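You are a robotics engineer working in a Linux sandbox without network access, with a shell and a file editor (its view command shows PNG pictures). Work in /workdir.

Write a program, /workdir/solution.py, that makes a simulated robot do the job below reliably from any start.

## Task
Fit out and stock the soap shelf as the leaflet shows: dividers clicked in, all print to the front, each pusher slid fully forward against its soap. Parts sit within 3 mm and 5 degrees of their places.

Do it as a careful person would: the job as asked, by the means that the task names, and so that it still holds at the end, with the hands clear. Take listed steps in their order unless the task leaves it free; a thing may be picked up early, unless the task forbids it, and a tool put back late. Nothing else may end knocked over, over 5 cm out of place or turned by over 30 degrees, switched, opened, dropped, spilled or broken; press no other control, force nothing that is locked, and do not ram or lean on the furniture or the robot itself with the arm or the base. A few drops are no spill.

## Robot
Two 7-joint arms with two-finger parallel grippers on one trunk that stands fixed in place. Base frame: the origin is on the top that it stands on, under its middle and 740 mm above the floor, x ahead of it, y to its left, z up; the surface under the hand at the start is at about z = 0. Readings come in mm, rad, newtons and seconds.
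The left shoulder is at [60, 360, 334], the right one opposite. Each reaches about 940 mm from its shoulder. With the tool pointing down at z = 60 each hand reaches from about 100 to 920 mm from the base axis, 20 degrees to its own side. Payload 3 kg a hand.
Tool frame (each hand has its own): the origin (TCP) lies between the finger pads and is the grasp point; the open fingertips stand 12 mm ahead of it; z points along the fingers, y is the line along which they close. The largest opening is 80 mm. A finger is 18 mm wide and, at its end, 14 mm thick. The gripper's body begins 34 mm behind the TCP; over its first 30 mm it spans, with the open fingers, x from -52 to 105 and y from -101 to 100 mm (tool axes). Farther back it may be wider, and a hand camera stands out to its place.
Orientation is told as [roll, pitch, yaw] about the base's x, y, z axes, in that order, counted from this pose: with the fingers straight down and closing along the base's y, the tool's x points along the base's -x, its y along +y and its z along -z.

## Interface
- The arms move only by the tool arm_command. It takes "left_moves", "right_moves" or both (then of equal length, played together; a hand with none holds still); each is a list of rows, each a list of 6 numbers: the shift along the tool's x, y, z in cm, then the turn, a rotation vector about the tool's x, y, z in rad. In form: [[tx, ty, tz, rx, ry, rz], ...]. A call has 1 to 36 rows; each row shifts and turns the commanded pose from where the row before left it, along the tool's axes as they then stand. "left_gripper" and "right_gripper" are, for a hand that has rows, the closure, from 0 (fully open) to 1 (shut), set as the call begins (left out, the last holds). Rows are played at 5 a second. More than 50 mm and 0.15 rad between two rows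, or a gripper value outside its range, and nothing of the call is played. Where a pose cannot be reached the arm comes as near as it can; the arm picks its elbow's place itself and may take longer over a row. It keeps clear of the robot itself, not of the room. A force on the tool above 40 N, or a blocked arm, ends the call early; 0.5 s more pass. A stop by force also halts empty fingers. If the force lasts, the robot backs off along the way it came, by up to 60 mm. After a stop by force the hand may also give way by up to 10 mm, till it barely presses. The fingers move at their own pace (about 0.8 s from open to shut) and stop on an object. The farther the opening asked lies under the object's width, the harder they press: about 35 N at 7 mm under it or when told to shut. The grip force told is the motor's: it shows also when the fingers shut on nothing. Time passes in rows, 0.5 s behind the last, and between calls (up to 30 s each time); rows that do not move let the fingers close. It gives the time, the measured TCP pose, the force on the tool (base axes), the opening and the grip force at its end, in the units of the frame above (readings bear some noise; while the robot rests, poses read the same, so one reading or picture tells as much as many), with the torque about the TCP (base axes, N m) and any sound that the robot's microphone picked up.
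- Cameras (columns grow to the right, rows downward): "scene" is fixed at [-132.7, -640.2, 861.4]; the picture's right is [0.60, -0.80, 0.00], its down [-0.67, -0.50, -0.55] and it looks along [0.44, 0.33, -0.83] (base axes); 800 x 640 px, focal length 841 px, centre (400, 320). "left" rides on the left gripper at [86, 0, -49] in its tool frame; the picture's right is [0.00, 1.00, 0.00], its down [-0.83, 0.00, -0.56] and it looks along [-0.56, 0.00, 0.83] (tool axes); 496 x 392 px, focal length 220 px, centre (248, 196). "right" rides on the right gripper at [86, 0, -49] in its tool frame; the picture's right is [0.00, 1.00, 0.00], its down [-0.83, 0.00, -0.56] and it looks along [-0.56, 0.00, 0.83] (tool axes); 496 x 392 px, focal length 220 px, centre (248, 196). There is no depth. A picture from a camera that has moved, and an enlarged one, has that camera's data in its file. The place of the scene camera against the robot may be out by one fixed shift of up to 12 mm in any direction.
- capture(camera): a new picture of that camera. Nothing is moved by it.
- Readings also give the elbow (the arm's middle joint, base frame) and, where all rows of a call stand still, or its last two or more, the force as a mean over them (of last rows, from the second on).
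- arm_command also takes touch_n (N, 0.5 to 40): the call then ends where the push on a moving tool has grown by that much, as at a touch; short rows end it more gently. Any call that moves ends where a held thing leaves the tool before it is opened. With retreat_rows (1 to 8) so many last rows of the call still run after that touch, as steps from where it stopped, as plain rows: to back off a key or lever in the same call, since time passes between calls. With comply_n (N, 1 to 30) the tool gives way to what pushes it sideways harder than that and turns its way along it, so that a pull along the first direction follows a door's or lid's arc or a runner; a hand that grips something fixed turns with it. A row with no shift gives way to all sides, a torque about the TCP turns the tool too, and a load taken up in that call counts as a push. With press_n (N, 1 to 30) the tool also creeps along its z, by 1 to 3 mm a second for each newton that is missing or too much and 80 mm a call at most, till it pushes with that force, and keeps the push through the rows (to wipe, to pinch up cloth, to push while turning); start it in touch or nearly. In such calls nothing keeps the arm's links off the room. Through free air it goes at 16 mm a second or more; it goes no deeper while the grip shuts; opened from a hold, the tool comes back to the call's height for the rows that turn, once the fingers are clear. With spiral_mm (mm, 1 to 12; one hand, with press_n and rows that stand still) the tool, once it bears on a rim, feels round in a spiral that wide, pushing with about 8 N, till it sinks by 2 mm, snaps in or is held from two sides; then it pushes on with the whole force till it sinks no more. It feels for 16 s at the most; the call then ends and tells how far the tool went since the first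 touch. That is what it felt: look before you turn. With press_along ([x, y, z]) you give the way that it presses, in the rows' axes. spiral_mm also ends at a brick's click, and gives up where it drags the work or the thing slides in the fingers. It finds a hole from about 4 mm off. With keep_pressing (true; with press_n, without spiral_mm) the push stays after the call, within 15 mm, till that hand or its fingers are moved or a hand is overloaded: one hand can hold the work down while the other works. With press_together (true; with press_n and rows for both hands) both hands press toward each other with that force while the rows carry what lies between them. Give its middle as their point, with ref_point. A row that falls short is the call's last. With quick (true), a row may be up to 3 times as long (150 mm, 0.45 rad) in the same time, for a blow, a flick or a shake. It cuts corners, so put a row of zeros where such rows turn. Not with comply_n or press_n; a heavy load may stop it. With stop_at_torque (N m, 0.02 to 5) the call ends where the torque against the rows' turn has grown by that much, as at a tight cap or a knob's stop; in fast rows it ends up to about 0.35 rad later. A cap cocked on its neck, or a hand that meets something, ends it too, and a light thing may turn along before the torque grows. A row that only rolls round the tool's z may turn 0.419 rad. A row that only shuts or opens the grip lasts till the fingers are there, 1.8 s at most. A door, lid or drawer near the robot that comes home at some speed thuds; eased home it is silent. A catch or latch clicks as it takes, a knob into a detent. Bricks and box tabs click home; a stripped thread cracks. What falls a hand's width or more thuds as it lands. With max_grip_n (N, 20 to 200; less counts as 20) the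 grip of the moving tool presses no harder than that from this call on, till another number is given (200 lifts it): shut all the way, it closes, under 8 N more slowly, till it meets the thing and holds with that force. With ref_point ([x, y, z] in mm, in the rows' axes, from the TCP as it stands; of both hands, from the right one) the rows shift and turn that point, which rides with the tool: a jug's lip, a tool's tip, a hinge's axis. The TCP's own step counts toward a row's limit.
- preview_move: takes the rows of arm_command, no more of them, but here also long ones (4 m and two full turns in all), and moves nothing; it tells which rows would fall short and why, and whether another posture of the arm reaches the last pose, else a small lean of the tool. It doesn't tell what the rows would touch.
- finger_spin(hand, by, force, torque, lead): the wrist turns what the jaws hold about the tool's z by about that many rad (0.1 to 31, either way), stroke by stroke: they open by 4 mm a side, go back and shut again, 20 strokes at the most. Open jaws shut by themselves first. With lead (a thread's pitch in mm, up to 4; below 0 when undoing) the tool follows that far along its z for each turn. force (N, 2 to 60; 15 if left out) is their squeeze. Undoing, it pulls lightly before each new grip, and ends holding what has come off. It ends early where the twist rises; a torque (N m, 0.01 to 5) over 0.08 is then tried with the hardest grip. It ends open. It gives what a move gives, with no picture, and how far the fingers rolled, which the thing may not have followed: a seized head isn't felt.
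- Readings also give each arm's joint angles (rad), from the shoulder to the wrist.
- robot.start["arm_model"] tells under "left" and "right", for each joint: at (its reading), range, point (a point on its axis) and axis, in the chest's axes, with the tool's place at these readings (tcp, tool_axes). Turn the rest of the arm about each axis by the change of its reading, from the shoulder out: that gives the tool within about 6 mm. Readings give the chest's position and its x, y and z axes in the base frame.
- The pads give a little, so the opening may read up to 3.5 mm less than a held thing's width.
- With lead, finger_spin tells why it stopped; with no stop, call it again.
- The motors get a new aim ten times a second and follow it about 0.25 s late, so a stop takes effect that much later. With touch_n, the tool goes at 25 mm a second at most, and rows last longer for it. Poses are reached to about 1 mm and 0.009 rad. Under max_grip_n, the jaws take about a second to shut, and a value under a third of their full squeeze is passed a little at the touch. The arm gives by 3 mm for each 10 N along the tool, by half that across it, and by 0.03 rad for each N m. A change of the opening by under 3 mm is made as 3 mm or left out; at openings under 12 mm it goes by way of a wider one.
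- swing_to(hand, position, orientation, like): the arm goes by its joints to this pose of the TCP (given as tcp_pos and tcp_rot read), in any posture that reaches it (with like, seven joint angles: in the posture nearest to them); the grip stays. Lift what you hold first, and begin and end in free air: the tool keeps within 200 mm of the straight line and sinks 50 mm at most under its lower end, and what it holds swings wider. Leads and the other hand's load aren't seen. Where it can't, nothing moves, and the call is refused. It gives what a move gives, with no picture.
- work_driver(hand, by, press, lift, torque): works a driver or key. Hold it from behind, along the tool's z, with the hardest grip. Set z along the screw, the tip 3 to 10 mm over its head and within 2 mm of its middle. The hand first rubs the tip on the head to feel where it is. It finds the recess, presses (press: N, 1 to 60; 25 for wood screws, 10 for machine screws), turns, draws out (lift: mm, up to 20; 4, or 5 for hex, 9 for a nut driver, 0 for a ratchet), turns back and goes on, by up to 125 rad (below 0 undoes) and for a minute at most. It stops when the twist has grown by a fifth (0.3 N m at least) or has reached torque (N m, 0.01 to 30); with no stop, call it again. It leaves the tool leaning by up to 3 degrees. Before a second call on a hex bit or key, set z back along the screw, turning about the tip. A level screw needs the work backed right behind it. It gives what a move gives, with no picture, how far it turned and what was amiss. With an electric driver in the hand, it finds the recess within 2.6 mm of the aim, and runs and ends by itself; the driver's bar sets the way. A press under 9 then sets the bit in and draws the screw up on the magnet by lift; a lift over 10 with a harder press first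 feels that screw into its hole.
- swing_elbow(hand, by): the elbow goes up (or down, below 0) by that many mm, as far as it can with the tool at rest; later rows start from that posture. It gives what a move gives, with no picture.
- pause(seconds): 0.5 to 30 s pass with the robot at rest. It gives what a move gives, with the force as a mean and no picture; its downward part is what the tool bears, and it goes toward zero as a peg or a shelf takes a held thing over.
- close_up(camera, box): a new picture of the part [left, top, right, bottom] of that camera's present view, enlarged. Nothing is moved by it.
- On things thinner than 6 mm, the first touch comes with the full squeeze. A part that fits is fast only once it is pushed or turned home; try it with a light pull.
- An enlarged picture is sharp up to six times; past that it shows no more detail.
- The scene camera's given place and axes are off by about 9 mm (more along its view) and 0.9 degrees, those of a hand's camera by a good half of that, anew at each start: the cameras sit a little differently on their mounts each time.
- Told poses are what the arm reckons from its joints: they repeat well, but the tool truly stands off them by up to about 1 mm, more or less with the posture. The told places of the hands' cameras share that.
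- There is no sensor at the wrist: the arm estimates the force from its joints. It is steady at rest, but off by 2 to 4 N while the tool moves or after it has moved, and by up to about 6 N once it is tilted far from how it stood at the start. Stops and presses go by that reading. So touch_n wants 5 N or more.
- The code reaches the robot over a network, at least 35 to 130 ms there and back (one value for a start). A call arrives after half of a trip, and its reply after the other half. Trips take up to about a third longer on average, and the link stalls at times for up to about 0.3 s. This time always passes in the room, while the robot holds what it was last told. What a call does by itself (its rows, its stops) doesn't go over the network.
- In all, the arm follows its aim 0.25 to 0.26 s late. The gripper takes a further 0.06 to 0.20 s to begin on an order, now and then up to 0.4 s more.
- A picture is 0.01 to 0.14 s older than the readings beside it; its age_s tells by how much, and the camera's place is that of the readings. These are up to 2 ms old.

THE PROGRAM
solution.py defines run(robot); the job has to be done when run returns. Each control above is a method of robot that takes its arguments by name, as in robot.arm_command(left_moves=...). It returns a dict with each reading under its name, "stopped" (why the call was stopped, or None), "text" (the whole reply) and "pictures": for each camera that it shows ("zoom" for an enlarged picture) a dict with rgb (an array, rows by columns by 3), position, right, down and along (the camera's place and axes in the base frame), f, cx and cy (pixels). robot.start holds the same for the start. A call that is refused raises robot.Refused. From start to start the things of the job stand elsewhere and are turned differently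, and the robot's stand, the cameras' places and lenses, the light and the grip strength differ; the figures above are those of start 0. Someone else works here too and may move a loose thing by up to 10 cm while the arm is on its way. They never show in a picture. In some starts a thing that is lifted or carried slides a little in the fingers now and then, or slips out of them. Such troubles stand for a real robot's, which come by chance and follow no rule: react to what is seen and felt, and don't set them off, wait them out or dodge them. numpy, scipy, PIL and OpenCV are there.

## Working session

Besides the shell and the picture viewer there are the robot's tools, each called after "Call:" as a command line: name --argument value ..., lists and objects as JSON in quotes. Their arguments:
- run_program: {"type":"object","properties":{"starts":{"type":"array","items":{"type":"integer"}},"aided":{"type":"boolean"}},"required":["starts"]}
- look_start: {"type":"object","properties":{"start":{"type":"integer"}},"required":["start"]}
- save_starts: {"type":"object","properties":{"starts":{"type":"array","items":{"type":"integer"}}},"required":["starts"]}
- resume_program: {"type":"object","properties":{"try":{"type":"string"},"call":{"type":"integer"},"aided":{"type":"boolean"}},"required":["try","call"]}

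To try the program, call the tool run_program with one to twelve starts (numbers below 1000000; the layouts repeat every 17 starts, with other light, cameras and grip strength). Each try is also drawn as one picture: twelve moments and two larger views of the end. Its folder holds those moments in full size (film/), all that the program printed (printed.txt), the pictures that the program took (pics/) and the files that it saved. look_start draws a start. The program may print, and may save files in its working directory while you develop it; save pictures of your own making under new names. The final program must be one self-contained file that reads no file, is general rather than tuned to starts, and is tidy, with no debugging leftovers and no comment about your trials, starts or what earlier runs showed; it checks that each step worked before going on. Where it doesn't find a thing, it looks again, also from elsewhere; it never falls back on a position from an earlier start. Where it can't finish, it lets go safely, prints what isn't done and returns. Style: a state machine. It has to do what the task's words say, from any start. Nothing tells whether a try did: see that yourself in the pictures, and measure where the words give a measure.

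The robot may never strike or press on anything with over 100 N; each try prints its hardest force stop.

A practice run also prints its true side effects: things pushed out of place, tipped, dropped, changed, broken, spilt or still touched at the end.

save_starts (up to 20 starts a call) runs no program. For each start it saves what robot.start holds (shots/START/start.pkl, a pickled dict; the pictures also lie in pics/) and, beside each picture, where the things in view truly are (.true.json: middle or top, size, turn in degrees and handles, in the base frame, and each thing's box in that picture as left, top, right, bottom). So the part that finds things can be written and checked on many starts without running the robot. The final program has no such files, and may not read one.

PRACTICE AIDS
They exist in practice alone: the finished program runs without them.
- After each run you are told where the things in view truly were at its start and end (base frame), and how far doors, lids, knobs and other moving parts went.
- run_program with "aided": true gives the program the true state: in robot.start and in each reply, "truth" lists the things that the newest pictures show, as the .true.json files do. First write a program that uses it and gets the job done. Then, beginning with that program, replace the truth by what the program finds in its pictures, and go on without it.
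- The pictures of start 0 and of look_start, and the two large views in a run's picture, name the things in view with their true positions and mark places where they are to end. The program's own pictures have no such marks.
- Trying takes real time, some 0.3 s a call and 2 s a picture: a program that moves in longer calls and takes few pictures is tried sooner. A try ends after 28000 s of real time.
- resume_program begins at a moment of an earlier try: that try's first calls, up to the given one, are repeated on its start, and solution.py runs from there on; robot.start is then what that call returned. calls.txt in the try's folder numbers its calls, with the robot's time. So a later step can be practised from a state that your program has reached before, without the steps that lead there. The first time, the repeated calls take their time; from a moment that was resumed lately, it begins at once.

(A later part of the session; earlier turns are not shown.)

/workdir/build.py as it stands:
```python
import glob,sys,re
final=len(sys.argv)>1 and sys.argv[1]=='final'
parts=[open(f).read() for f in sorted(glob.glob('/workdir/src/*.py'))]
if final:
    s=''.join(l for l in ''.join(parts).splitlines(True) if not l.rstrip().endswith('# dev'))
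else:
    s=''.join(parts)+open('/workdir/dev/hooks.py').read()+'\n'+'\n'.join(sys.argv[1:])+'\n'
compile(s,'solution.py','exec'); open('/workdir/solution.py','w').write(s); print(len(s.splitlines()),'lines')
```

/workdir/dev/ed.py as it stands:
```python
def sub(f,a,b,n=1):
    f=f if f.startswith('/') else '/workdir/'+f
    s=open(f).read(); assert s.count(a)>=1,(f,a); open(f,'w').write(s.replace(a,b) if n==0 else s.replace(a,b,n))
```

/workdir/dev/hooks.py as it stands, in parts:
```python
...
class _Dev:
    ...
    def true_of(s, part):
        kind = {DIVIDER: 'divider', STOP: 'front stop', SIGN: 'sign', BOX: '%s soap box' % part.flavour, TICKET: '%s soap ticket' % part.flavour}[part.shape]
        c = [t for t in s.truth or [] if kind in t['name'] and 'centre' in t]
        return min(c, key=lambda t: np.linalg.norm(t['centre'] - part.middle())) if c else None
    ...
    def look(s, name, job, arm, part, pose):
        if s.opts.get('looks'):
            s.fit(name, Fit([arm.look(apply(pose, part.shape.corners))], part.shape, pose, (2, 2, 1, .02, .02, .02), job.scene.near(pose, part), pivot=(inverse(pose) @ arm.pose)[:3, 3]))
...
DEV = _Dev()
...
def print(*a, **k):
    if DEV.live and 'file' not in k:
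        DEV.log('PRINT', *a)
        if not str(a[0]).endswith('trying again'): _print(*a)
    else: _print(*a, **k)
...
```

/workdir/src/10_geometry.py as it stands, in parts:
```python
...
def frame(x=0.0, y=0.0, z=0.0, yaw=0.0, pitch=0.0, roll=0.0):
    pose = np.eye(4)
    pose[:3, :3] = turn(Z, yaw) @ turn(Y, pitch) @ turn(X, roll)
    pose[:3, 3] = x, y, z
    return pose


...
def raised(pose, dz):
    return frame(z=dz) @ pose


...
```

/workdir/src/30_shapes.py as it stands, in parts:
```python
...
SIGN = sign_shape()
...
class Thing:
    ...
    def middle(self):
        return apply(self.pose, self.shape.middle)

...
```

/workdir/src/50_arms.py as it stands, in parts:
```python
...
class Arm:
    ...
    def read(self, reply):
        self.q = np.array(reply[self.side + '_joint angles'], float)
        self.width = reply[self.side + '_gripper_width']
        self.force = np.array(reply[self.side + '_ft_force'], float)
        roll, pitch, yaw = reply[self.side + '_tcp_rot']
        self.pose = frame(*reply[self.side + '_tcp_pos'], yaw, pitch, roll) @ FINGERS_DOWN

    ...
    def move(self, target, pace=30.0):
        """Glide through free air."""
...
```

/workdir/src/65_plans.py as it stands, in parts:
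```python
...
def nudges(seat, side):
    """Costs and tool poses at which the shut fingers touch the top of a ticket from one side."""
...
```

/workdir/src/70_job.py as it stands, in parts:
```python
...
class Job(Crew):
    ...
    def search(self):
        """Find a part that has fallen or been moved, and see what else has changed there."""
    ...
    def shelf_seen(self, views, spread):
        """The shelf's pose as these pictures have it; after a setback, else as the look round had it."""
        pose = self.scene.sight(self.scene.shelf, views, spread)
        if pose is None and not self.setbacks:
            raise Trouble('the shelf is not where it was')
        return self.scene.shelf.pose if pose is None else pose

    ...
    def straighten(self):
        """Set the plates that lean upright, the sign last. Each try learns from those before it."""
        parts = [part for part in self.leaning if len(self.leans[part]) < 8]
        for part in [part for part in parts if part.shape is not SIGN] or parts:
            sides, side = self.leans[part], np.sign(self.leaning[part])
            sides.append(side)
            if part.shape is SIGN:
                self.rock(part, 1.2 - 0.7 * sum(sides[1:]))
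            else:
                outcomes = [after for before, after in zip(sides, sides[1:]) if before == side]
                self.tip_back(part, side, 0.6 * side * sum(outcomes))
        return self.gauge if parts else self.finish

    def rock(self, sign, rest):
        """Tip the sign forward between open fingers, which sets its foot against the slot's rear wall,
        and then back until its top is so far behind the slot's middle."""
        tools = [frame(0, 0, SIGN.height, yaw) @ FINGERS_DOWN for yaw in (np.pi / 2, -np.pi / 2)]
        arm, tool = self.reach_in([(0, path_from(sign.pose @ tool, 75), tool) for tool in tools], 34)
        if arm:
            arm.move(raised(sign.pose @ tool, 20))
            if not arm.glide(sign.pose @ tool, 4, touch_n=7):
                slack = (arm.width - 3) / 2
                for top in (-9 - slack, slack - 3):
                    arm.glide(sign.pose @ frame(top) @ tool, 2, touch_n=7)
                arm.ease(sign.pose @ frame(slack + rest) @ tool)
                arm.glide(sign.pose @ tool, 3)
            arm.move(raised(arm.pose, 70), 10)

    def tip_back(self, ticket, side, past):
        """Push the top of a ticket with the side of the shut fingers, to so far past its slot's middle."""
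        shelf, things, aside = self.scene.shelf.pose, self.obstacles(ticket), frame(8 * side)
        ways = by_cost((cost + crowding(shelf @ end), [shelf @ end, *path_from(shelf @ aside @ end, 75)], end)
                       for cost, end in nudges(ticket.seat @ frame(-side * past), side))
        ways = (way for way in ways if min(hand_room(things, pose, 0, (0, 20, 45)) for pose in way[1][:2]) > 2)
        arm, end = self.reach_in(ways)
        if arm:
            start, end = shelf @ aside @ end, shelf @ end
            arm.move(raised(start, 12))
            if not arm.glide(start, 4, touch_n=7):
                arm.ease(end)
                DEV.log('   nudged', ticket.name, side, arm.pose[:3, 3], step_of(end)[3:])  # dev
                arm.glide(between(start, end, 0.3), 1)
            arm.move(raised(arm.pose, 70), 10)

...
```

```bash
cd /workdir; cat > dev/t121.py <<'EOF'
import glob,re,collections,os
seqs=[]
for d in sorted(glob.glob('/workdir/runs/04[5-9]*')+glob.glob('/workdir/runs/05*')):
    if not os.path.exists(d+'/log.txt'): continue
    log=open(d+'/log.txt',errors='ignore').read()
    s=collections.defaultdict(list)
    for m in re.finditer(r'LEAN (\w+ ticket) ([-\d.]+) mm true (\S+)|nudged (\w+ ticket) (\S+)',log):
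        if m.group(1): s[m.group(1)].append('%s(%s)'%(m.group(2),m.group(3)))
        else: s[m.group(4)].append('N')
    for k,v in s.items():
        seqs.append((os.path.basename(d),k,v))
print(len(seqs))
for d,k,v in seqs:
    if 'N' in v: print(d,k,' '.join(v))
c=collections.defaultdict(list)
for d,k,v in seqs:
    for x in v:
        if x!='N':
            a,b=x[:-1].split('('); c[b].append(float(a))
import numpy as np
for b in sorted(c): print(b,len(c[b]),np.percentile(c[b],[0,5,25,50,75,95,100]).round(1))
EOF
python3 dev/t121.py; grep -n "TICKET = \|TICKET_X\|STRIP_Z =" src/*.py | head; grep -n -A22 "^def nudges" src/65_plans.py; grep -n -A14 "def ease" src/50_arms.py
```

```text
177
048_start110 ocean ticket -4.5(8) N 2.9(4) N -2.2(4) N 0.3(0)
048_start111 ocean ticket 2.8(5) N -0.3(0) -0.5(0)
048_start111 rose ticket -3.4(7) N 3.9(8) N -2.1(2)
048_start112 lemon ticket -3.8(8) N 1.6(3) 2.1(3)
048_start113 lemon ticket -4.1(8) N 2.4(4) N -2.4(4) N 2.2(4) N -2.6(4) N 2.2(4) N -0.3(0) -0.3(0)
048_start114 lemon ticket -3.8(8) N 2.4(4) N -2.2(4) N 0.3(0) 0.7(0)
049_start38 rose ticket -3.9(8) N -3.4(7) N 2.4(4) N -2.1(4)
049_start39 rose ticket -3.9(8) N 3.6(8) N 0.3(0) -0.5(0)
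049_start40 ocean ticket -3.9(8) N 0.5(0) 0.5(0)
049_start40 lemon ticket 2.2(4) N -1.9(3) -1.9(3)
049_start55 ocean ticket -2.6(5) N 2.6(5) N -1.2(2) -1.4(2)
049_start57 ocean ticket 4.5(8) N -2.1(3) -1.2(3)
049_start57 lemon ticket 3.3(6) N -1.7(3) -1.2(3)
051_start200 ocean ticket -3.8(8) N 1.9(3) 1.7(3)
051_start200 rose ticket -2.4(4) N 2.6(6) N -0.9(0)
051_start200 lemon ticket -2.4(5) N 3.1(6) N -0.9(0)
051_start201 rose ticket 2.6(5) N -1.6(2) -2.1(2)
051_start202 lemon ticket 2.2(3) N 0.2(0) -0.0(0)
051_start203 rose ticket -4.1(8) N 3.6(8) N -0.5(0) -0.5(0) -0.5(0)
051_start203 lemon ticket 2.4(4) N -2.2(3) N 2.4(4) N -1.4(2) -0.5(0)
051_start205 ocean ticket -5.0(8) N 3.6(7) N -0.2(0) -0.0(0) -0.2(0) -0.2(0)
051_start205 rose ticket -3.9(8) N -3.8(8) N 0.2(0) -0.0(0) -0.2(0) -0.7(0)
051_start206 rose ticket -3.9(8) N 2.9(6) N -1.4(2) -0.3(0)
051_start212 lemon ticket 3.3(6) N -1.6(3) -1.7(3) -1.7(3)
051_start214 ocean ticket -3.9(8) N 3.4(6) N -0.2(0)
051_start46 rose ticket -3.9(8) N 2.6(5) N -0.3(0) -0.2(0)
051_start46 lemon ticket -2.8(5) N 1.9(3) 1.9(3) 2.1(3)
052_start300 rose ticket 4.3(8) N -2.8(5) N -2.9(5) N 2.1(4)
052_start301 ocean ticket -2.4(5) N 2.9(6) N -0.3(0) -0.2(0) 0.2(0) 0.2(0)
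052_start301 lemon ticket 3.6(7) N -1.9(2) -1.9(2) -1.7(2) -1.4(2) -1.4(2)
052_start303 ocean ticket -4.1(8) N 0.9(0)
052_start305 ocean ticket -3.9(8) N 0.2(0) 0.2(0) 0.3(0) 0.3(0)
052_start305 rose ticket -2.2(4) N 3.3(8) N -0.2(0) -0.2(0) -0.3(0)
052_start305 lemon ticket 2.1(4) 2.1(4) 2.4(4) N -0.0(0) -0.3(0)
052_start306 rose ticket 1.9(4) 2.2(4) N -0.2(0) 0.2(0) -0.2(0)
052_start306 lemon ticket -4.3(8) N 2.6(4) N -2.2(3) N 2.8(5) N -2.1(3)
052_start308 ocean ticket -2.8(6) N 3.1(6) N -0.2(0)
052_start308 lemon ticket -3.9(8) N 2.8(5) N -1.7(3)
052_start310 ocean ticket 5.1(101) N 5.1(101) N 5.1(101) N 5.1(101) N 5.1(101) N 5.1(101) N 5.1(101) N 5.1(101) N 5.1(101) 5.1(101) 5.1(101) 5.1(101) 5.1(101)
052_start310 rose ticket -3.8(8) N 1.6(2) 1.0(2) 1.4(2) 1.2(2) 1.6(2) 1.6(2) 1.0(2) 1.7(2) 0.3(0) 0.2(0) 0.2(0) 0.5(0)
052_start312 ocean ticket 2.1(4) 2.1(4) 1.9(4) 2.8(4) N -2.1(4) -1.9(4)
052_start312 rose ticket -3.9(8) N -3.6(7) N 1.6(3) 2.2(3) N -2.6(5) N 1.9(3)
052_start312 lemon ticket 4.5(8) N -1.7(3) -2.1(3) -1.2(3) -1.7(3) -1.7(3)
053_start310 rose ticket -3.9(8) N 2.2(5) N -1.7(3)
054_start311 ocean ticket -3.9(8) N 2.2(4) N -2.1(4) -1.9(4) -1.7(4) -2.2(3) N 2.2(4) N -1.6(3) -1.7(3) -1.4(3)
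054_start311 rose ticket -3.9(8) N 3.1(7) N -0.2(0) -0.2(0) 0.0(0) -0.7(0) -0.5(0) -0.2(0) -0.3(0) 0.2(0)
054_start311 lemon ticket 3.3(6) N -0.9(0) -0.5(0) -0.5(0) -0.3(0) -0.9(0) -0.7(0) -0.7(0) -0.7(0) 0.3(0)
054_start314 lemon ticket -3.4(7) N 0.7(0) 0.7(0) 0.5(0) 0.7(0) 0.7(0) 0.5(0) 0.3(0) 0.3(0) 0.5(0)
054_start315 ocean ticket -2.9(6) N 0.3(0) 0.3(0) 0.2(0) 0.5(0)
054_start315 rose ticket -3.9(8) N -0.2(0) -0.2(0) -0.2(0) -0.2(0)
054_start316 ocean ticket -4.1(8) N 2.4(4) N -2.2(4) N 2.1(3)
054_start316 rose ticket 3.4(8) N -0.0(0) -0.2(0) -0.7(0)
054_start329 rose ticket -4.1(8) N 2.6(4) N -1.7(4) -2.2(4) N 2.4(4) N -2.2(4) N 0.3(0)
054_start329 lemon ticket 2.1(4) 2.8(4) N -1.9(5) -2.8(5) N 2.2(3) N -2.8(5) N 2.1(3)
054_start335 ocean ticket 2.4(4) N -1.9(3) -1.9(3)
054_start344 rose ticket -4.1(8) N 2.2(4) N -2.6(4) N 1.7(3) 1.9(3)
054_start346 lemon ticket -2.6(5) N 4.1(8) N -1.9(2) -1.6(2)
055_start325 ocean ticket -4.6(8) N 2.9(7) N 2.8(6) N -2.2(3) N 2.6(6) N 2.2(6) N -2.8(4) N -2.8(4) N 2.2(5) 2.6(6)
055_start400 ocean ticket -3.9(8) N -3.3(7) N 2.1(3) 2.1(3) 2.4(3) N -2.4(4) N 1.9(3)
055_start400 rose ticket -4.1(8) N 2.4(4) N -2.6(4) N 1.7(3) 2.1(3) 2.1(3) 1.6(3)
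055_start401 lemon ticket -4.1(8) N 0.7(0) 0.2(0)
055_start402 ocean ticket 3.9(8) N -1.4(2) -1.6(2)
055_start402 rose ticket -3.9(8) N 0.5(0) 0.2(0)
055_start402 lemon ticket 2.8(5) N -0.2(0) -0.7(0)
055_start403 lemon ticket -3.6(7) N -3.4(6) N 2.1(3)
055_start404 lemon ticket 3.9(7) N 0.3(0) -0.9(0)
055_start405 rose ticket 3.6(8) N -1.2(2)
055_start412 lemon ticket 3.9(8) N -1.9(3) -1.9(3)
055_start414 ocean ticket -3.8(8) N 1.2(3)
055_start414 rose ticket -2.6(5) N 1.9(3)
0 426 [-1.  -0.5 -0.2  0.2  0.5  0.7  1.2]
1 1 [-1.2 -1.2 -1.2 -1.2 -1.2 -1.2 -1.2]
101 13 [5.1 5.1 5.1 5.1 5.1 5.1 5.1]
2 57 [-2.1 -1.9 -1.6 -1.4  1.4  1.6  1.7]
3 73 [-2.2 -2.1 -1.7  1.6  1.9  2.1  2.4]
4 53 [-2.8 -2.6 -2.2  2.1  2.4  2.7  2.9]
5 21 [-2.9 -2.8 -2.6 -2.4  2.6  2.8  2.8]
6 16 [-3.4 -3.   2.5  2.8  3.2  3.3  3.4]
7 11 [-3.6 -3.6 -3.4 -3.3  3.4  3.8  3.9]
8 46 [-5.  -4.4 -4.  -3.9  1.5  4.2  4.5]
src/30_shapes.py:7:STOP_X, TICKET_X, SIGN_X = -77.3, -116.1, 83.0
src/30_shapes.py:119:        edges += opening(STOP_X, y, 4.3, 45.1, RAIL_Z) + opening(TICKET_X, y, 4.0, 53.5, STRIP_Z)
src/30_shapes.py:147:TICKET = plate_shape(52, 33)
src/65_plans.py:28:        return [Place(f'{f} ticket', TICKET, TICKET_X, LANE_Y[f], SEAT_Z, STRIP_Z, f)
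src/70_job.py:497:        for shape, x, z in ((SIGN, SIGN_X, 130), (TICKET, TICKET_X, STRIP_Z)):
134:def nudges(seat, side):
135-    """Costs and tool poses at which the shut fingers touch the top of a ticket from one side."""
136-    below_top = 5 * (side < 0)
137-    for lean, roll, swerve, aside, yaw in itertools.product(
138-            (0.1, 0.2, 0.3, 0.4), (0, 0.25, -0.25, 0.45, -0.45), (0, 0.3, -0.3, 0.6, -0.6), (0, 14, -14), (0, np.pi)):
139-        touch = seat @ frame(0, aside, TICKET.height - below_top, 0, -lean, roll) @ frame(yaw=swerve)
140-        yield (3 * (lean + abs(roll) + abs(swerve)) + abs(aside) / 14,
141-               touch @ frame(9 * side, -14 * side * np.sign(swerve), 7 + below_top, yaw) @ FINGERS_DOWN)
142-
143-
144-def free_shifts(part, things):
145-    """Costs and shifts by which a part can slide: the more they bring it into the open, the better."""
146-    solids, hull = Solids(blocks_of(things)), apply(part.pose, part.shape.hull)
147-    for bearing in np.arange(24) * np.pi / 12:
148-        lengths = np.arange(4, 141, 4)
149-        shifts = lengths[:, None] * turn(Z, bearing)[:, 0]
150-        room, middles = solids.distance(hull + shifts[:, None]).min(1), part.middle() + shifts
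151-        free = np.minimum.accumulate(room) > min(solids.distance(hull).min(), 1) - 0.7
152-        costs = (3 * ramp(room, 50, 0) + 4 * ramp(solids.distance(middles * (1, 1, 0) + 70 * Z), 110, 20)
153-                 + np.maximum(np.linalg.norm(middles - (300, 0, 0), axis=1) - 250, 0) / 25
154-                 + lengths / 100 + 4 * ramp(lengths, 60, 10))
155-        yield from zip(costs[free][4::5], shifts[free][4::5])
156-
236:    def ease(self, target):
237-        """Creep up to a pose, so as to stop neither short of it nor beyond."""
238-        way = unit(target[:3, 3] - self.pose[:3, 3])
239-        aim = frame(*-0.4 * way) @ target
240-        for _ in range(6):
241-            if self.glide(aim, 0.6, touch_n=7) or (self.pose[:3, 3] - aim[:3, 3]) @ way > -0.1:
242-                break
243-
244-    def can_follow(self, path):
245-        moves = {self.side + '_moves': rows_through([self.pose, *path])}
246-        text = self.robot.preview_move(**moves)['text']
247-        if 'every row is in reach' not in text: DEV.log('   preview', text[:200])  # dev
248-        return 'every row is in reach' in text
249-
250-    def jaws(self, width, force=200):
```

```bash
cd /workdir/dev; python3 - <<'EOF'
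from ed import sub
sub('src/70_job.py', '''            sides, side = self.leans[part], np.sign(self.leaning[part])
            sides.append(side)
            if part.shape is SIGN:
                self.rock(part, 1.2 - 0.7 * sum(sides[1:]))
            else:
                outcomes = [after for before, after in zip(sides, sides[1:]) if before == side]
                self.tip_back(part, side, 0.6 * side * sum(outcomes))
''', '''            self.leans[part].append(np.sign(self.leaning[part]))
            amend = -0.7 * sum(self.leans[part][1:])
            if part.shape is SIGN:
                self.rock(part, 1.2 + amend)
            else:      # tipped back first, a ticket has its foot at the front wall of the slot
                self.tip(part, -1, 2.7 + amend)
                self.tip(part, 1, -1.2 + amend)
''')
sub('src/70_job.py', '''    def tip_back(self, ticket, side, past):
        """Push the top of a ticket with the side of the shut fingers, to so far past its slot's middle."""
''', '''    def tip(self, ticket, side, rest):
        """Push a ticket's top with the shut fingers from one side, to so far behind its slot's middle."""
''')
sub('src/70_job.py', "nudges(ticket.seat @ frame(-side * past), side))", "nudges(ticket.seat @ frame(rest), side))")
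sub('src/70_job.py', '''        if arm:
            start, end = shelf @ aside @ end, shelf @ end
''', '''        if arm:
            DEV.log('   shelf was', shelf[:3, 3])  # dev
            shelf = self.shelf_seen([arm.look()], (4, 4, 2, 0.005, 0.005, 0.02))
            DEV.log('   shelf seen', shelf[:3, 3])  # dev
            start, end = shelf @ aside @ end, shelf @ end
''')
sub('src/70_job.py', '''            arm.move(raised(arm.pose, 70), 10)

    def get_clear''', '''            arm.move(raised(arm.pose, 70), 10)
            arm.look(); DEV.log('   after nudge true', (DEV.true_of(ticket) or {}).get('tilt'))  # dev

    def get_clear''')
sub('src/65_plans.py', "touch @ frame(9 * side, -14", "touch @ frame(10.5 * side, -14")
EOF
cd /workdir; grep -n "def plate_shape" -A10 src/30_shapes.py; cat dev/res.sh; for r in 055_start325 055_start400 055_start402 055_start414 054_start329; do dev/res.sh $r inspect; done; grep -n "resume" -B2 -A12 dev/hooks.py | head -60
```

```text
130:def plate_shape(width, height):
131-    """A plate with softened edges. Seen edge-on, only its corners tell where it is: they count most."""
132-    side, ends = width / 2 - 0.3, (0.3, height - 0.3)
133-    rims = [edge for edge in block_edges(-1.5, 1.5, -side, side, *ends) if edge[0][0] == edge[1][0]]
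134-    corners = [((-0.8, y, z), (0.8, y, z)) for y in (-side, side) for z in ends]
135-    return Shape([(-1.5, 1.5, -width / 2, width / 2, 0, height)], rims + 5 * corners, 1.0)
136-
137-
138-def sign_shape():
139-    stem, bar = (-1.5, 1.5, -22, 22, 0, 103), (-1.5, 1.5, -100, 100, 103, 155)
140-    return Shape([stem, bar])
#!/bin/bash
# res.sh RUN STATE [nth from end] : prints snapshot and call number
d=/workdir/runs/$1; n=${3:-1}
line=$(grep -n "^== $2 " $d/log.txt | tail -$n | head -1); ln=${line%%:*}; c=$(echo "$line" | sed 's/.*call \([0-9]*\).*/\1/')
r=$(head -$ln $d/log.txt | grep -c '^refused')
printf "%s/s%04d_%s.pkl call %d\n" $d $c $2 $((c-r))
/workdir/runs/055_start325/s0820_inspect.pkl call 817
/workdir/runs/055_start400/s0959_inspect.pkl call 959
/workdir/runs/055_start402/s0916_inspect.pkl call 910
/workdir/runs/055_start414/s1309_inspect.pkl call 1299
/workdir/runs/054_start329/s1074_inspect.pkl call 1064
119-def run(robot):
120-    DEV.start(robot); robot = _Counting(robot)
121:    if 'resume' in DEV.opts:
122:        job, name = _restore(DEV.opts['resume'], robot)
123-        for k, v in DEV.opts.get('set', {}).items(): setattr(job, k, v)
124-        if 'script' in DEV.opts: return DEV.opts['script'](job)
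125-        job.run(getattr(job, DEV.opts.get('state', name)))
126-    else:
127-        job = Job(robot)
128-        if 'script' in DEV.opts:
129-            state = job.survey
130-            while state != job.next_step: state = state()
131-            return DEV.opts['script'](job)
132-        job.run(job.survey)
133-    DEV.verdict(job)
134-
```

```bash
cd /workdir; python3 build.py "DEV.opts=dict(resume='/workdir/runs/055_start325/s0820_inspect.pkl')"
```

```text
2918 lines
```

Call:
resume_program --try "055_start325" --call 817 --aided true

```text
start 325: the program ran to its end; ended at 1863 s after 377 calls; force stops 0; side effects: none; picture: runs/056_start325/film.png
truly, at the start (base frame, mm): front stop middle [344.0, -533.0, 27.0], turned -83.0 degrees; rose soap ticket middle [265.0, -542.0, 21.0], turned -83.0 degrees; rose soap box middle [271.0, 154.0, 44.0], turned 141.0 degrees; rose soap box middle [92.0, 58.0, 44.0], turned 6.0 degrees; front stop middle [384.0, -528.0, 27.0], turned -83.0 degrees; lemon soap ticket middle [304.0, -538.0, 21.0], turned -83.0 degrees; lemon soap box middle [551.0, 92.0, 44.0], turned -23.0 degrees; lemon soap box middle [159.0, 181.0, 44.0], turned -73.0 degrees; front stop middle [423.0, -523.0, 27.0], turned -83.0 degrees; ocean soap ticket middle [225.0, -547.0, 21.0], turned -83.0 degrees; offer sign middle [435.0, 105.0, 82.0], turned -101.0 degrees; divider middle [310.0, -310.0, 30.0], turned -94.0 degrees; divider middle [308.0, -345.0, 30.0], turned -94.0 degrees; divider middle [305.0, -381.0, 30.0], turned -94.0 degrees; divider middle [302.0, -417.0, 30.0], turned -94.0 degrees; leaflet middle [597.0, -196.0, 133.0], turned -85.0 degrees
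truly, at the end (base frame, mm): front stop middle [272.0, -84.0, 35.0], turned -89.0 degrees; rose soap ticket middle [233.0, -83.0, 29.0], turned -90.0 degrees; rose soap box middle [293.0, -83.0, 60.0], turned -90.0 degrees; rose soap box middle [325.0, -82.0, 60.0], turned -90.0 degrees; front stop middle [271.0, -216.0, 35.0], turned -90.0 degrees; lemon soap ticket middle [234.0, -149.0, 29.0], turned -90.0 degrees; lemon soap box middle [298.0, -150.0, 60.0], turned -90.0 degrees; lemon soap box middle [147.0, 188.0, 44.0], turned -64.0 degrees; front stop middle [271.0, -149.0, 35.0], turned -90.0 degrees; ocean soap ticket middle [233.0, -216.0, 29.0], turned -90.0 degrees; ocean soap box middle [293.0, -213.0, 60.0], turned -90.0 degrees; ocean soap box middle [325.0, -213.0, 60.0], turned -90.0 degrees; divider middle [349.0, -182.0, 38.0], turned -90.0 degrees; divider middle [349.0, -50.0, 38.0], turned -90.0 degrees; divider middle [349.0, -116.0, 38.0], turned -90.0 degrees; ticket holder middle [324.0, -535.0, 8.0], turned -82.0 degrees
truly, parts that move: left pusher slides from 0 (shut) to 118 (open) mm: -0 at the start, -0 to 58 on the way, 58 at the end; middle pusher slides from 0 (shut) to 118 (open) mm: -0 at the start, -0 to 60.5 on the way, 60.5 at the end; right pusher slides from 0 (shut) to 118 (open) mm: -0 at the start, -0 to 58 on the way, 58 at the end
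The shelf is fitted out and stocked.
```

```bash
cd /workdir; grep -a "VERDICT" runs/055_start325/log.txt runs/056_start325/log.txt | cut -c1-600; grep -a "LEAN\|nudge\|shelf was\|shelf seen\|TROUBLE\|^== " runs/056_start325/log.txt | cut -c1-150 | head -70
```

```text
runs/055_start325/log.txt:VERDICT ['divider [-3.3  2.9  0. ] tilt 0 yaw 1', 'divider ?', 'divider [-0.7  2.9  0. ] tilt 0 yaw 1', 'divider [0.5 2.9 0. ] tilt 0 yaw 1', 'front stop [-2.1  1.4  0. ] tilt 4 yaw 1', 'front stop [-0.8  1.4  0. ] tilt 4 yaw 1', 'first rose soap [-2.7  1.8  0. ] tilt 0 yaw 1', 'first ocean soap [-0.1  3.8  0. ] tilt 0 yaw 1', 'second rose soap [-2.7  3.4  0. ] tilt 0 yaw 1', 'second lemon soap [-1.4  2.4  0. ] tilt 0 yaw 1', 'second ocean soap [-0.1  4.4  0. ] tilt 0 yaw 1', 'rose ticket [-2.6  0.6  0.5] tilt 0 yaw 1', 'ocean ticket [ 2.  -0.4 -0.5] tilt 6 yaw 1', 's
runs/056_start325/log.txt:VERDICT ['divider [-3.2  3.3  0. ] tilt 0 yaw 1', 'divider [-2.   3.3  0. ] tilt 0 yaw 1', 'divider [-0.7  3.3  0. ] tilt 0 yaw 1', 'divider [0.5 3.3 0. ] tilt 0 yaw 1', 'front stop [-2.3  0.8  0. ] tilt 0 yaw 2', 'front stop [-2.1  1.8  0. ] tilt 4 yaw 1', 'front stop [-0.8  0.8  0. ] tilt 4 yaw 1', 'first rose soap [-2.6  2.3  0. ] tilt 0 yaw 1', 'first lemon soap [3.6 1.2 0. ] tilt 0 yaw 1', 'first ocean soap [-0.1  4.2  0. ] tilt 0 yaw 1', 'second rose soap [-2.6  3.9  0. ] tilt 0 yaw 1', 'second lemon soap ?', 'second ocean soap [-0.1  4.8  0. ] tilt 0 yaw 1', 'r
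== inspect  call 820 t=0 real=0
== next_step  call 841 t=1301 real=14
== search  call 841 t=1301 real=14
== next_step  call 879 t=1366 real=47
== choose  call 879 t=1366 real=47
== approach  call 879 t=1366 real=48
== grasp  call 883 t=1375 real=51
== hold  call 890 t=1386 real=57
== carry  call 891 t=1386 real=58
== insert  call 894 t=1390 real=61
TROUBLE the shelf is not where it was
== recover  call 895 t=1390 real=61
== hold  call 917 t=1425 real=87
== carry  call 918 t=1425 real=89
== insert  call 925 t=1438 real=96
== release  call 941 t=1461 real=113
== next_step  call 945 t=1466 real=116
== inspect  call 945 t=1466 real=116
== gauge  call 966 t=1500 real=131
   LEAN sign 0.5 mm true 1
   LEAN ocean ticket -0.7 mm true 0
   LEAN rose ticket 3.8 mm true 8
   LEAN lemon ticket -0.2 mm true 0
== straighten  call 983 t=1524 real=143
   shelf was [ 350.55 -150.68   -0.  ]
   shelf seen [ 349.74 -152.09   -1.04]
   nudged rose ticket -1 [225.6 -84.1  49.8] [ 0.03  3.04 -0.  ]
   after nudge true 8
   shelf was [ 350.3 -151.1   -0. ]
   shelf seen [ 350.3 -151.1   -0. ]
   nudged rose ticket 1 [243.7 -83.4  52.4] [ 3.14 -0.02  0.16]
   after nudge true 8
== gauge  call 1015 t=1582 real=173
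   LEAN sign 2.0 mm true 1
   LEAN ocean ticket -0.9 mm true 0
   LEAN rose ticket 3.6 mm true 8
   LEAN lemon ticket -0.2 mm true 0
== straighten  call 1025 t=1589 real=179
   shelf was [ 350.45 -151.35   -0.  ]
   shelf seen [ 349.84 -152.46   -0.51]
   nudged rose ticket -1 [225.1 -84.7  50.9] [ 0.03  3.04 -0.  ]
   after nudge true 8
   shelf was [ 350.27 -151.68   -0.  ]
   shelf seen [ 350.27 -151.68   -0.  ]
   nudged rose ticket 1 [242.7 -84.   53.2] [ 3.14 -0.02  0.16]
   after nudge true 8
== gauge  call 1056 t=1646 real=208
   LEAN sign 7.6 mm true 3
   LEAN ocean ticket -0.9 mm true 0
   LEAN rose ticket 3.8 mm true 8
   LEAN lemon ticket -0.2 mm true 0
== straighten  call 1066 t=1653 real=213
   shelf was [ 350.23 -151.58   -0.  ]
   shelf seen [ 349.01 -153.      0.22]
   nudged rose ticket -1 [223.7 -84.5  51.3] [ 0.03  3.04 -0.  ]
   after nudge true 8
   shelf was [ 349.86 -152.01   -0.  ]
   shelf seen [ 349.86 -152.01   -0.  ]
   nudged rose ticket 1 [242.  -84.1  53.1] [ 3.14 -0.03  0.16]
   after nudge true 8
== gauge  call 1095 t=1707 real=238
   LEAN sign 8.1 mm true 4
   LEAN ocean ticket -0.9 mm true 0
   LEAN rose ticket 3.4 mm true 8
   LEAN lemon ticket -0.5 mm true 0
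== straighten  call 1105 t=1715 real=243
   shelf was [ 350.41 -151.99   -0.  ]
   shelf seen [ 349.26 -152.82   -0.19]
   nudged rose ticket -1 [223.9 -84.4  51.6] [ 0.03  3.04 -0.  ]
   after nudge true 8
```

View /workdir/runs/056_start325/film.png

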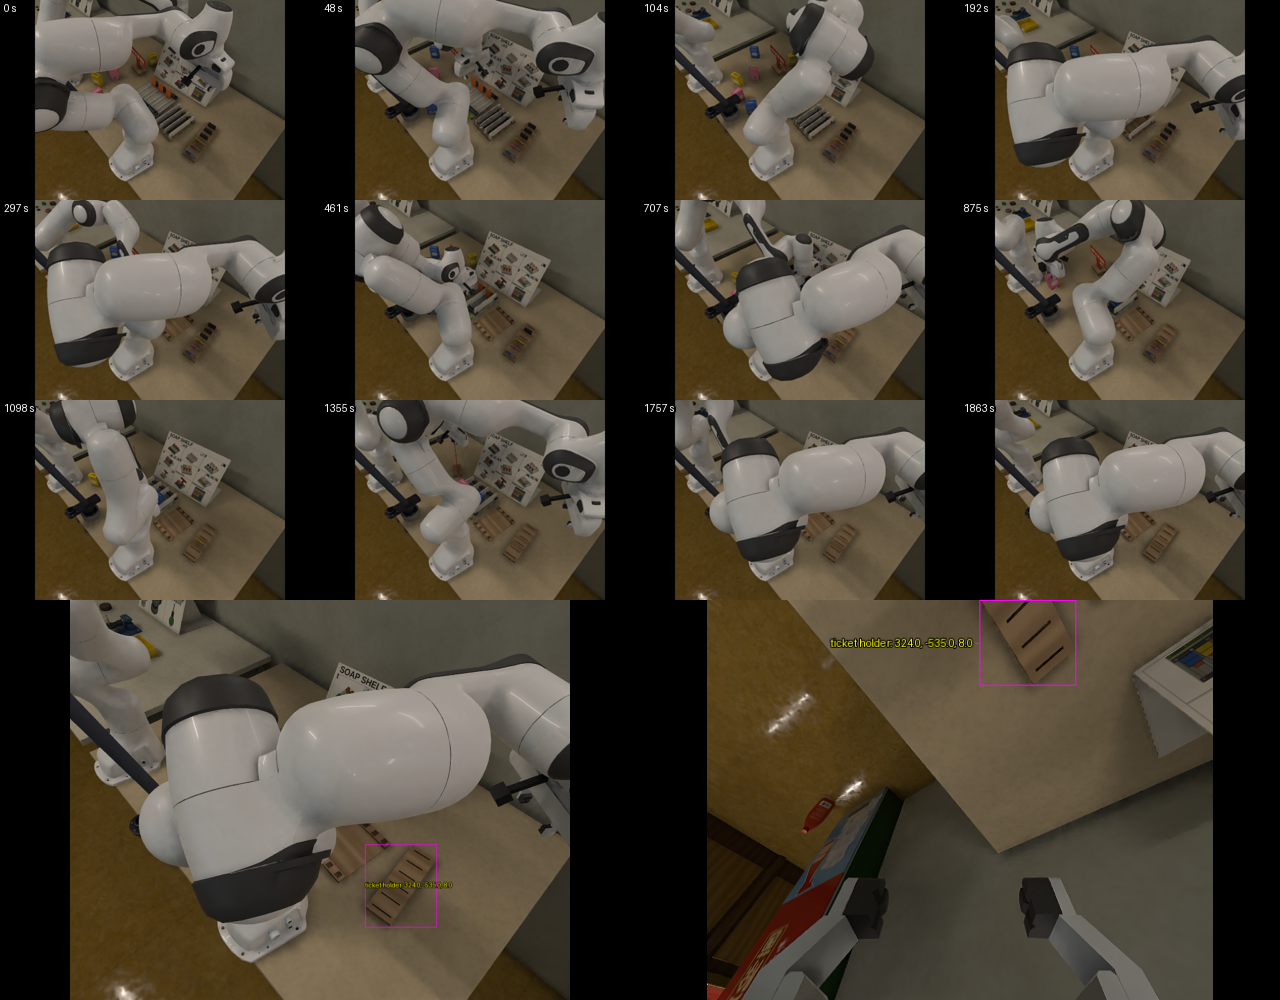

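```bash
cd /workdir; sed -n '1,125p' runs/056_start325/log.txt | cut -c1-170
```

```text
== inspect  call 820 t=0 real=0
    swing r [425. -67. 300.] [ 0.2  -0.06  0.47  2.18  0.01  1.28 -3.21] dq 0.10  
    swing r [391. -57. 303.] [ 0.18 -0.15  0.56  2.25  0.02  1.25 -2.39] dq 0.07  
   fit 148 shelf sup 0.75 n 1809 d [ 0.16 -1.3  -0.98] [-0.  -0.   5.1]
   fit 149 review rose soap sup 0.91 n 559 d [ 0.16  0.39 -0.24] [12.  -1.5  5.7]
   paint 0.97
   fit 150 review lemon soap sup 0.86 n 504 d [ 3.91 -0.66 -0.11] [ 9.5 14.4 13.4]
   paint 0.73
   fit 151 review ocean soap sup 0.74 n 553 d [ 0.02  0.95 -0.93] [-6.5 -5.  -5.4]
   paint 0.84
   fit 152 review rose soap sup 0.86 n 562 d [ 0.47  0.24 -0.01] [ -1.8 -11.    9.4]
   paint 0.97
   fit 153 review lemon soap sup 0.53 n 520 d [-3.63 -1.3   0.74] [ 38.5 -59.1 -51.3]
   paint 0.29
   fit 154 review ocean soap sup 0.83 n 557 d [ 1.27 -0.37 -0.11] [-18.3 -18.   -3.3]
   paint 0.76
   fit 155 review sign sup 0.33 n 1961 d [ 0.79 -0.1   0.92] [18.  71.7 18.6]
   paint 0.07
   fit 156 review front stop sup 0.85 n 348 d [-0.24 -0.51 -0.34] [-1.7 12.7  1.8]
   paint 1.00
   fit 157 review front stop sup 0.77 n 324 d [0.78 0.11 0.03] [ 0.  10.  -4.4]
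   paint 0.92
   fit 158 review front stop sup 0.78 n 324 d [-0.35  0.25  0.02] [  3. -58.   9.]
   paint 0.98
   fit 159 review ocean ticket sup 0.88 n 443 d [ 0.14 -1.16  0.37] [  4.2 -21.4   1.8]
   paint 0.75
   fit 160 review rose ticket sup 0.76 n 442 d [ 0.83 -0.75 -0.14] [  5.6 137.5   8.5]
   paint 0.92
   fit 161 review lemon ticket sup 0.95 n 408 d [-0.38 -0.37  0.12] [-1.2 32.2  7.1]
   paint 0.67
== next_step  call 841 t=1301 real=14
== search  call 841 t=1301 real=14
    swing r [ 369. -216.  246.] [-0.6  -1.2   1.07  2.89  1.25  1.24 -1.24] dq 0.07  
    swing r [ 373. -180.  244.] [-0.54 -1.07  1.13  2.78  1.06  1.12 -0.47] dq 0.06  
    swing r [ 373. -135.  244.] [-0.52 -1.    1.22  2.67  0.91  1.08  0.27] dq 0.05  
    swing r [460. -58. 311.] [ 0.18 -0.05  0.44  2.16  0.08  1.15 -2.4 ] dq 0.13  
   hunt [(0.09, 0.55), (0.1, 0.5), (0.13, 0.83), (0.09, 0.55), (0.12, 0.8), (0.13, 0.79), (-0.01, 0.4), (-0.12, 0.47), (-0.54, 0.43)]
   fit 162 hunt sup 0.83 n 997 d [ 0.42 -3.27  4.96] [ 8.4 -3.4 21.1]
   orient sign [nan nan] [np.int64(0), np.int64(1)]
   TRUE sign d [ 0.9  0.5 -0.3] tilt 1 believed 0.0 
  found sign (array([418. , 101.1,   4.8]), -34.0)
   fit 163 shelf sup 0.86 n 1423 d [-0.17 -1.63 -0.84] [0.  0.  8.8]
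   fit 164 review rose soap sup 0.85 n 436 d [-0.24 -0.9   0.2 ] [ 1.  -4.2 12.9]
   paint 0.98
   fit 165 review lemon soap sup 0.82 n 402 d [ 2.98 -2.13 -0.37] [-1.3 17.9  3.3]
   paint 0.92
   fit 166 review ocean soap sup 0.82 n 436 d [ 0.47  0.37 -0.66] [-5.9 -7.4  2.3]
   paint 0.91
   fit 167 review rose soap sup 0.83 n 602 d [-1.07 -0.49 -0.  ] [-9.3  4.2  8.8]
   paint 0.97
   fit 168 review lemon soap sup 0.62 n 536 d [ 2.4   2.13 -0.29] [-58.3  26.9  13.8]
   paint 0.13
   fit 169 review ocean soap sup 0.84 n 602 d [-1.07  0.68 -0.15] [ -3.   15.2 -20.2]
   paint 0.86
   fit 170 review ocean ticket sup 0.95 n 245 d [-0.05 -2.3  -0.19] [ 14.6 -20.2  -1.3]
   paint 0.53
   fit 171 review rose ticket sup 0.96 n 245 d [-0.79 -0.07 -0.53] [  2.  131.9   6.5]
   paint 0.65
   fit 172 review lemon ticket sup 0.86 n 311 d [-0.22 -1.06  0.04] [  2.1 -15.8   0.8]
   paint 0.85
    swing r [ 566. -247.  339.] [-0.11 -0.04  0.31  2.08  0.04  1.19 -2.49] dq 0.26  
    swing l [461.  61. 279.] [ 0.47  0.07  0.18  2.09 -0.04  1.25 -3.21] dq 0.14  
    swing l [401. 130. 334.] [ 1.01 -0.55 -0.33  2.64 -0.55  0.88  1.09] dq 0.05  
    swing l [377. 143. 279.] [ 1.45 -0.85 -0.93  2.78 -0.86  0.85  0.39] dq 0.06  
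   hunt [(0.29, 0.85), (0.29, 0.85), (0.29, 0.85), (0.29, 0.86), (0.29, 0.83), (0.29, 0.83), (0.29, 0.86), (0.29, 0.86), (0.29, 0.85), (-0.15, 0.48)]
   fit 173 hunt sup 0.86 n 2020 d [0.1  2.06 1.28] [17.6  5.1  6. ]
   orient sign [1. 0.] [0]
   TRUE sign d [-1.4 -2.1 -2.1] tilt 1 believed 0.0 OFF
  found sign (array([421.4, 101.9,   6.6]), -35.7)
== next_step  call 879 t=1366 real=47
== choose  call 879 t=1366 real=47
  plan sign [421. 102.] sign cost 0.1 [('left', 'Z/X o21 l0 a0', 0, 118), ('left', 'Z/X o21 l0 a0', 0, 113)]
== approach  call 879 t=1366 real=48
   fit 174 resting sign sup 0.97 n 428 d [ 2.45 -2.43  0.08] [  3.4 -15.7  -2.3]
== grasp  call 883 t=1375 real=51
    glide l [421.9  98.5 187.7] err [-0.2  0.8 -0.4] [-3.  2. -1.] F [ 1.  1. -0.] w 17.0  
   fit 175 resting sign sup 0.99 n 218 d [-0.93 -0.12  0.68] [ 3.2 -5.1 -2. ]
    glide l [421.1  98.9 179.4] err [-0.1 -0.7  0.2] [ 4. -5.  1.] F [1. 1. 1.] w 17.0  
    glide l [421.1  98.9 153.4] err [ 0.2 -0.  -0.3] [-3.  2.  2.] F [1. 0. 1.] w 17.0 {'touch_n': 7} 
   closed 3.0 [0.8 0.  1.4] [ 0.1   0.17  0.27 -0.   -0.   -0.  ]
    glide l [421.3  98.9 183.1] err [-0.3  0.6  0.1] [0. 0. 0.] F [ 1.  1. -2.] w 3.0  
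    glide l [421.3  98.9 271.5] err [ 0.3 -0.2  0.6] [ 5.  0. -6.] F [ 0.  1. -0.] w 3.0  
== hold  call 890 t=1386 real=57
== carry  call 891 t=1386 real=58
== insert  call 894 t=1390 real=61
   fit 176 shelf sup 0.52 n 226 d [-7.48  4.27 -0.28] [  0.   -0.4 -12.4]
TROUBLE the shelf is not where it was
PRINT the shelf is not where it was; trying again
== recover  call 895 t=1390 real=61
    swing r [502. -86. 246.] [ 0.35  0.16  0.22  2.06 -0.08  1.19 -3.26] dq 0.05  
    swing r [477. -74. 256.] [ 0.26  0.08  0.36  2.15 -0.08  1.12 -2.45] dq 0.10  
    swing r [452. -66. 263.] [ 0.22 -0.01  0.45  2.24 -0.07  1.06 -1.64] dq 0.17  
    swing r [406. -64. 263.] [ 0.13 -0.19  0.61  2.43 -0.04  0.93 -0.02] dq 0.06  
    swing r [ 355. -192.  250.] [-0.44 -0.99  1.    2.82  0.94  1.13 -0.53] dq 0.05  
    swing r [ 369. -216.  246.] [-0.6  -1.2   1.07  2.88  1.25  1.24 -1.24] dq 0.07  
   fit 177 shelf sup 0.83 n 1422 d [-0.25 -0.99 -1.09] [0.  0.  6.6]
   fit 178 review rose soap sup 0.75 n 438 d [0.72 0.17 0.24] [  4.  -14.4   0.2]
   paint 0.98
   fit 179 review lemon soap sup 0.83 n 402 d [ 2.44 -1.26 -0.18] [-0.7 17.6 -5.6]
   paint 0.91
   fit 180 review ocean soap sup 0.83 n 434 d [ 1.12  0.19 -1.23] [ -3.8 -15.6   6.3]
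   paint 0.91
   fit 181 review rose soap sup 0.84 n 603 d [-0.88  0.05  0.05] [-10.8  10.2  -7.1]
   paint 0.97
   fit 182 review lemon soap sup 0.59 n 538 d [ 2.67 -3.37 -0.01] [ 30.4  17.9 -30.8]
   paint 0.15
   fit 183 review ocean soap sup 0.84 n 605 d [-1.67  0.67 -0.35] [-11.7  21.9 -24.9]
   paint 0.88
   fit 184 review ocean ticket sup 0.94 n 246 d [-0.38 -1.65 -0.49] [  6.3 -16.6  -0.3]
   paint 0.49
   fit 185 review rose ticket sup 0.96 n 245 d [-0.36 -0.03  0.28] [ -5.9 139.4   5.5]
   paint 0.69
   fit 186 review lemon ticket sup 0.90 n 308 d [-0.25 -0.72 -0.12] [-2.5 -6.8  3.5]
   paint 0.86
== hold  call 917 t=1425 real=87
== carry  call 918 t=1425 real=89
    swing r [ 503. -397.  287.] [-0.83 -0.25  0.67  2.38  0.31  1.1  -1.66] dq 0.10  
    swing r [ 432. -552.  334.] [-1.11 -0.42  0.56  2.42  0.3   1.17 -0.98] dq 0.07  
== insert  call 925 t=1438 real=96
   fit 187 shelf sup 0.53 n 222 d [1.9  4.44 0.35] [  0.3   0.3 -20.9]
    swing r [ 540. -394.  388.] [-0.76 -0.04  0.57  1.93  0.27  1.58 -1.73] dq 0.17  
    swing r [ 453. -548.  387.] [-1.08 -0.32  0.51  2.2   0.28  1.42 -1.02] dq 0.06  
   TRUE sign d [-0.7  0.5 -3.4] tilt 0 believed 0.2 OFF
   fit 188 held sign sup 0.78 n 831 d [-0.83 -1.07 -2.61] [ 7.1  7.1 -5.1]
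    glide l [ 434.3 -148.6  185.3] err [-0.9 -0.4  0.4] [ 0.  5. -1.] F [ 0.  1. -0.] w 3.0 {'touch_n': 9} 
```

```bash
cd /workdir; cat > dev/t122.py <<'EOF'
import glob,re,collections,os
import numpy as np
R=collections.defaultdict(list)
for d in sorted(glob.glob('/workdir/runs/05[1-5]*')+glob.glob('/workdir/runs/04[89]*')):
    if not os.path.exists(d+'/log.txt'): continue
    L=open(d+'/log.txt',errors='ignore').read().split('\n'); st=''
    for i,l in enumerate(L):
        if l.startswith('=='): st=l.split()[1]
        m=re.search(r'fit (\d+) review (.*?) sup ([\d.]+) n (\d+)',l) or re.search(r'fit ()review (.*?) sup ([\d.]+) n (\d+)',l)
        if m and 'paint' in L[i+1]:
            R[m.group(2).split()[-1]].append((float(m.group(3)),float(L[i+1].split()[-1]),int(m.group(4)),st,os.path.basename(d),m.group(1),m.group(2)))
for k,v in R.items():
    print(k,len(v))
    for st in ('release','inspect','search','recover'):
        w=[x for x in v if x[3]==st]
        if not w: continue
        w.sort(key=lambda x:np.nan_to_num(x[1]))
        print('  ',st,len(w),'paint',np.nanpercentile([x[1] for x in w],[0,1,5,50]).round(2),'sup',np.percentile([x[0] for x in w],[0,1,5,50]).round(2))
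        print('      ',[(x[0],x[1],x[4][:3]+'_'+x[4][9:],x[5]) for x in w[:7] if x[1]<0.5])
EOF
python3 dev/t122.py
```

```text
stop 486
   release 183 paint [0.8  0.83 0.85 0.97] sup [0.75 0.77 0.84 0.93]
       []
   inspect 177 paint [0.65 0.7  0.86 0.99] sup [0.56 0.58 0.67 0.84]
       []
   search 70 paint [0.47 0.53 0.59 0.94] sup [0.61 0.62 0.65 0.86]
       [(0.72, 0.47, '051_200', '131')]
   recover 56 paint [0.24 0.3  0.42 0.77] sup [0.   0.28 0.7  0.88]
       [(0.82, 0.24, '048_108', '170'), (0.51, 0.36, '048_108', '171'), (0.95, 0.36, '054_335', '154'), (0.63, 0.45, '051_200', '110')]
soap 952
   release 356 paint [0.51 0.58 0.86 0.95] sup [0.65 0.75 0.79 0.92]
       []
   inspect 354 paint [0.54 0.58 0.61 0.82] sup [0.67 0.73 0.8  0.91]
       []
   search 97 paint [0.61 0.61 0.65 0.9 ] sup [0.7  0.71 0.77 0.92]
       []
   recover 145 paint [0.07 0.62 0.68 0.93] sup [0.19 0.72 0.77 0.91]
       [(0.19, 0.07, '051_214', '101')]
ticket 459
   release 160 paint [0.36 0.38 0.61 0.75] sup [0.64 0.67 0.71 0.84]
       [(0.85, 0.36, '051_201', '124'), (0.86, 0.38, '051_207', '114'), (0.84, 0.38, '054_316', '125'), (0.8, 0.4, '055_405', '114')]
   inspect 177 paint [0.51 0.6  0.66 0.77] sup [0.56 0.71 0.8  0.91]
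       []
   search 41 paint [0.3  0.42 0.63 0.75] sup [0.8  0.8  0.81 0.9 ]
       [(0.89, 0.3, '055_414', '030')]
   recover 81 paint [0.45 0.45 0.51 0.68] sup [0.71 0.72 0.74 0.82]
       [(0.71, 0.45, '048_108', '173'), (0.97, 0.45, '052_302', '140'), (0.83, 0.47, '052_302', '141'), (0.86, 0.48, '054_335', '155')]
sign 154
   release 59 paint [0.42 0.42 0.55 0.71] sup [0.6  0.6  0.64 0.87]
       [(0.78, 0.42, '049_43', '145'), (0.64, 0.42, '055_401', '139'), (0.6, 0.47, '055_407', '150')]
   inspect 59 paint [0.7  0.7  0.72 0.79] sup [0.63 0.65 0.72 0.82]
       []
   search 24 paint [0.69 0.69 0.7  0.83] sup [0.68 0.68 0.69 0.83]
       []
   recover 12 paint [0.3  0.34 0.52 0.83] sup [0.28 0.33 0.54 0.8 ]
       [(0.28, 0.3, '054_325', '244')]
divider 39
   search 9 paint [0.7  0.7  0.7  0.82] sup [0.54 0.57 0.68 0.92]
       []
   recover 30 paint [0.55 0.55 0.55 0.57] sup [0.53 0.53 0.53 0.55]
       []
```

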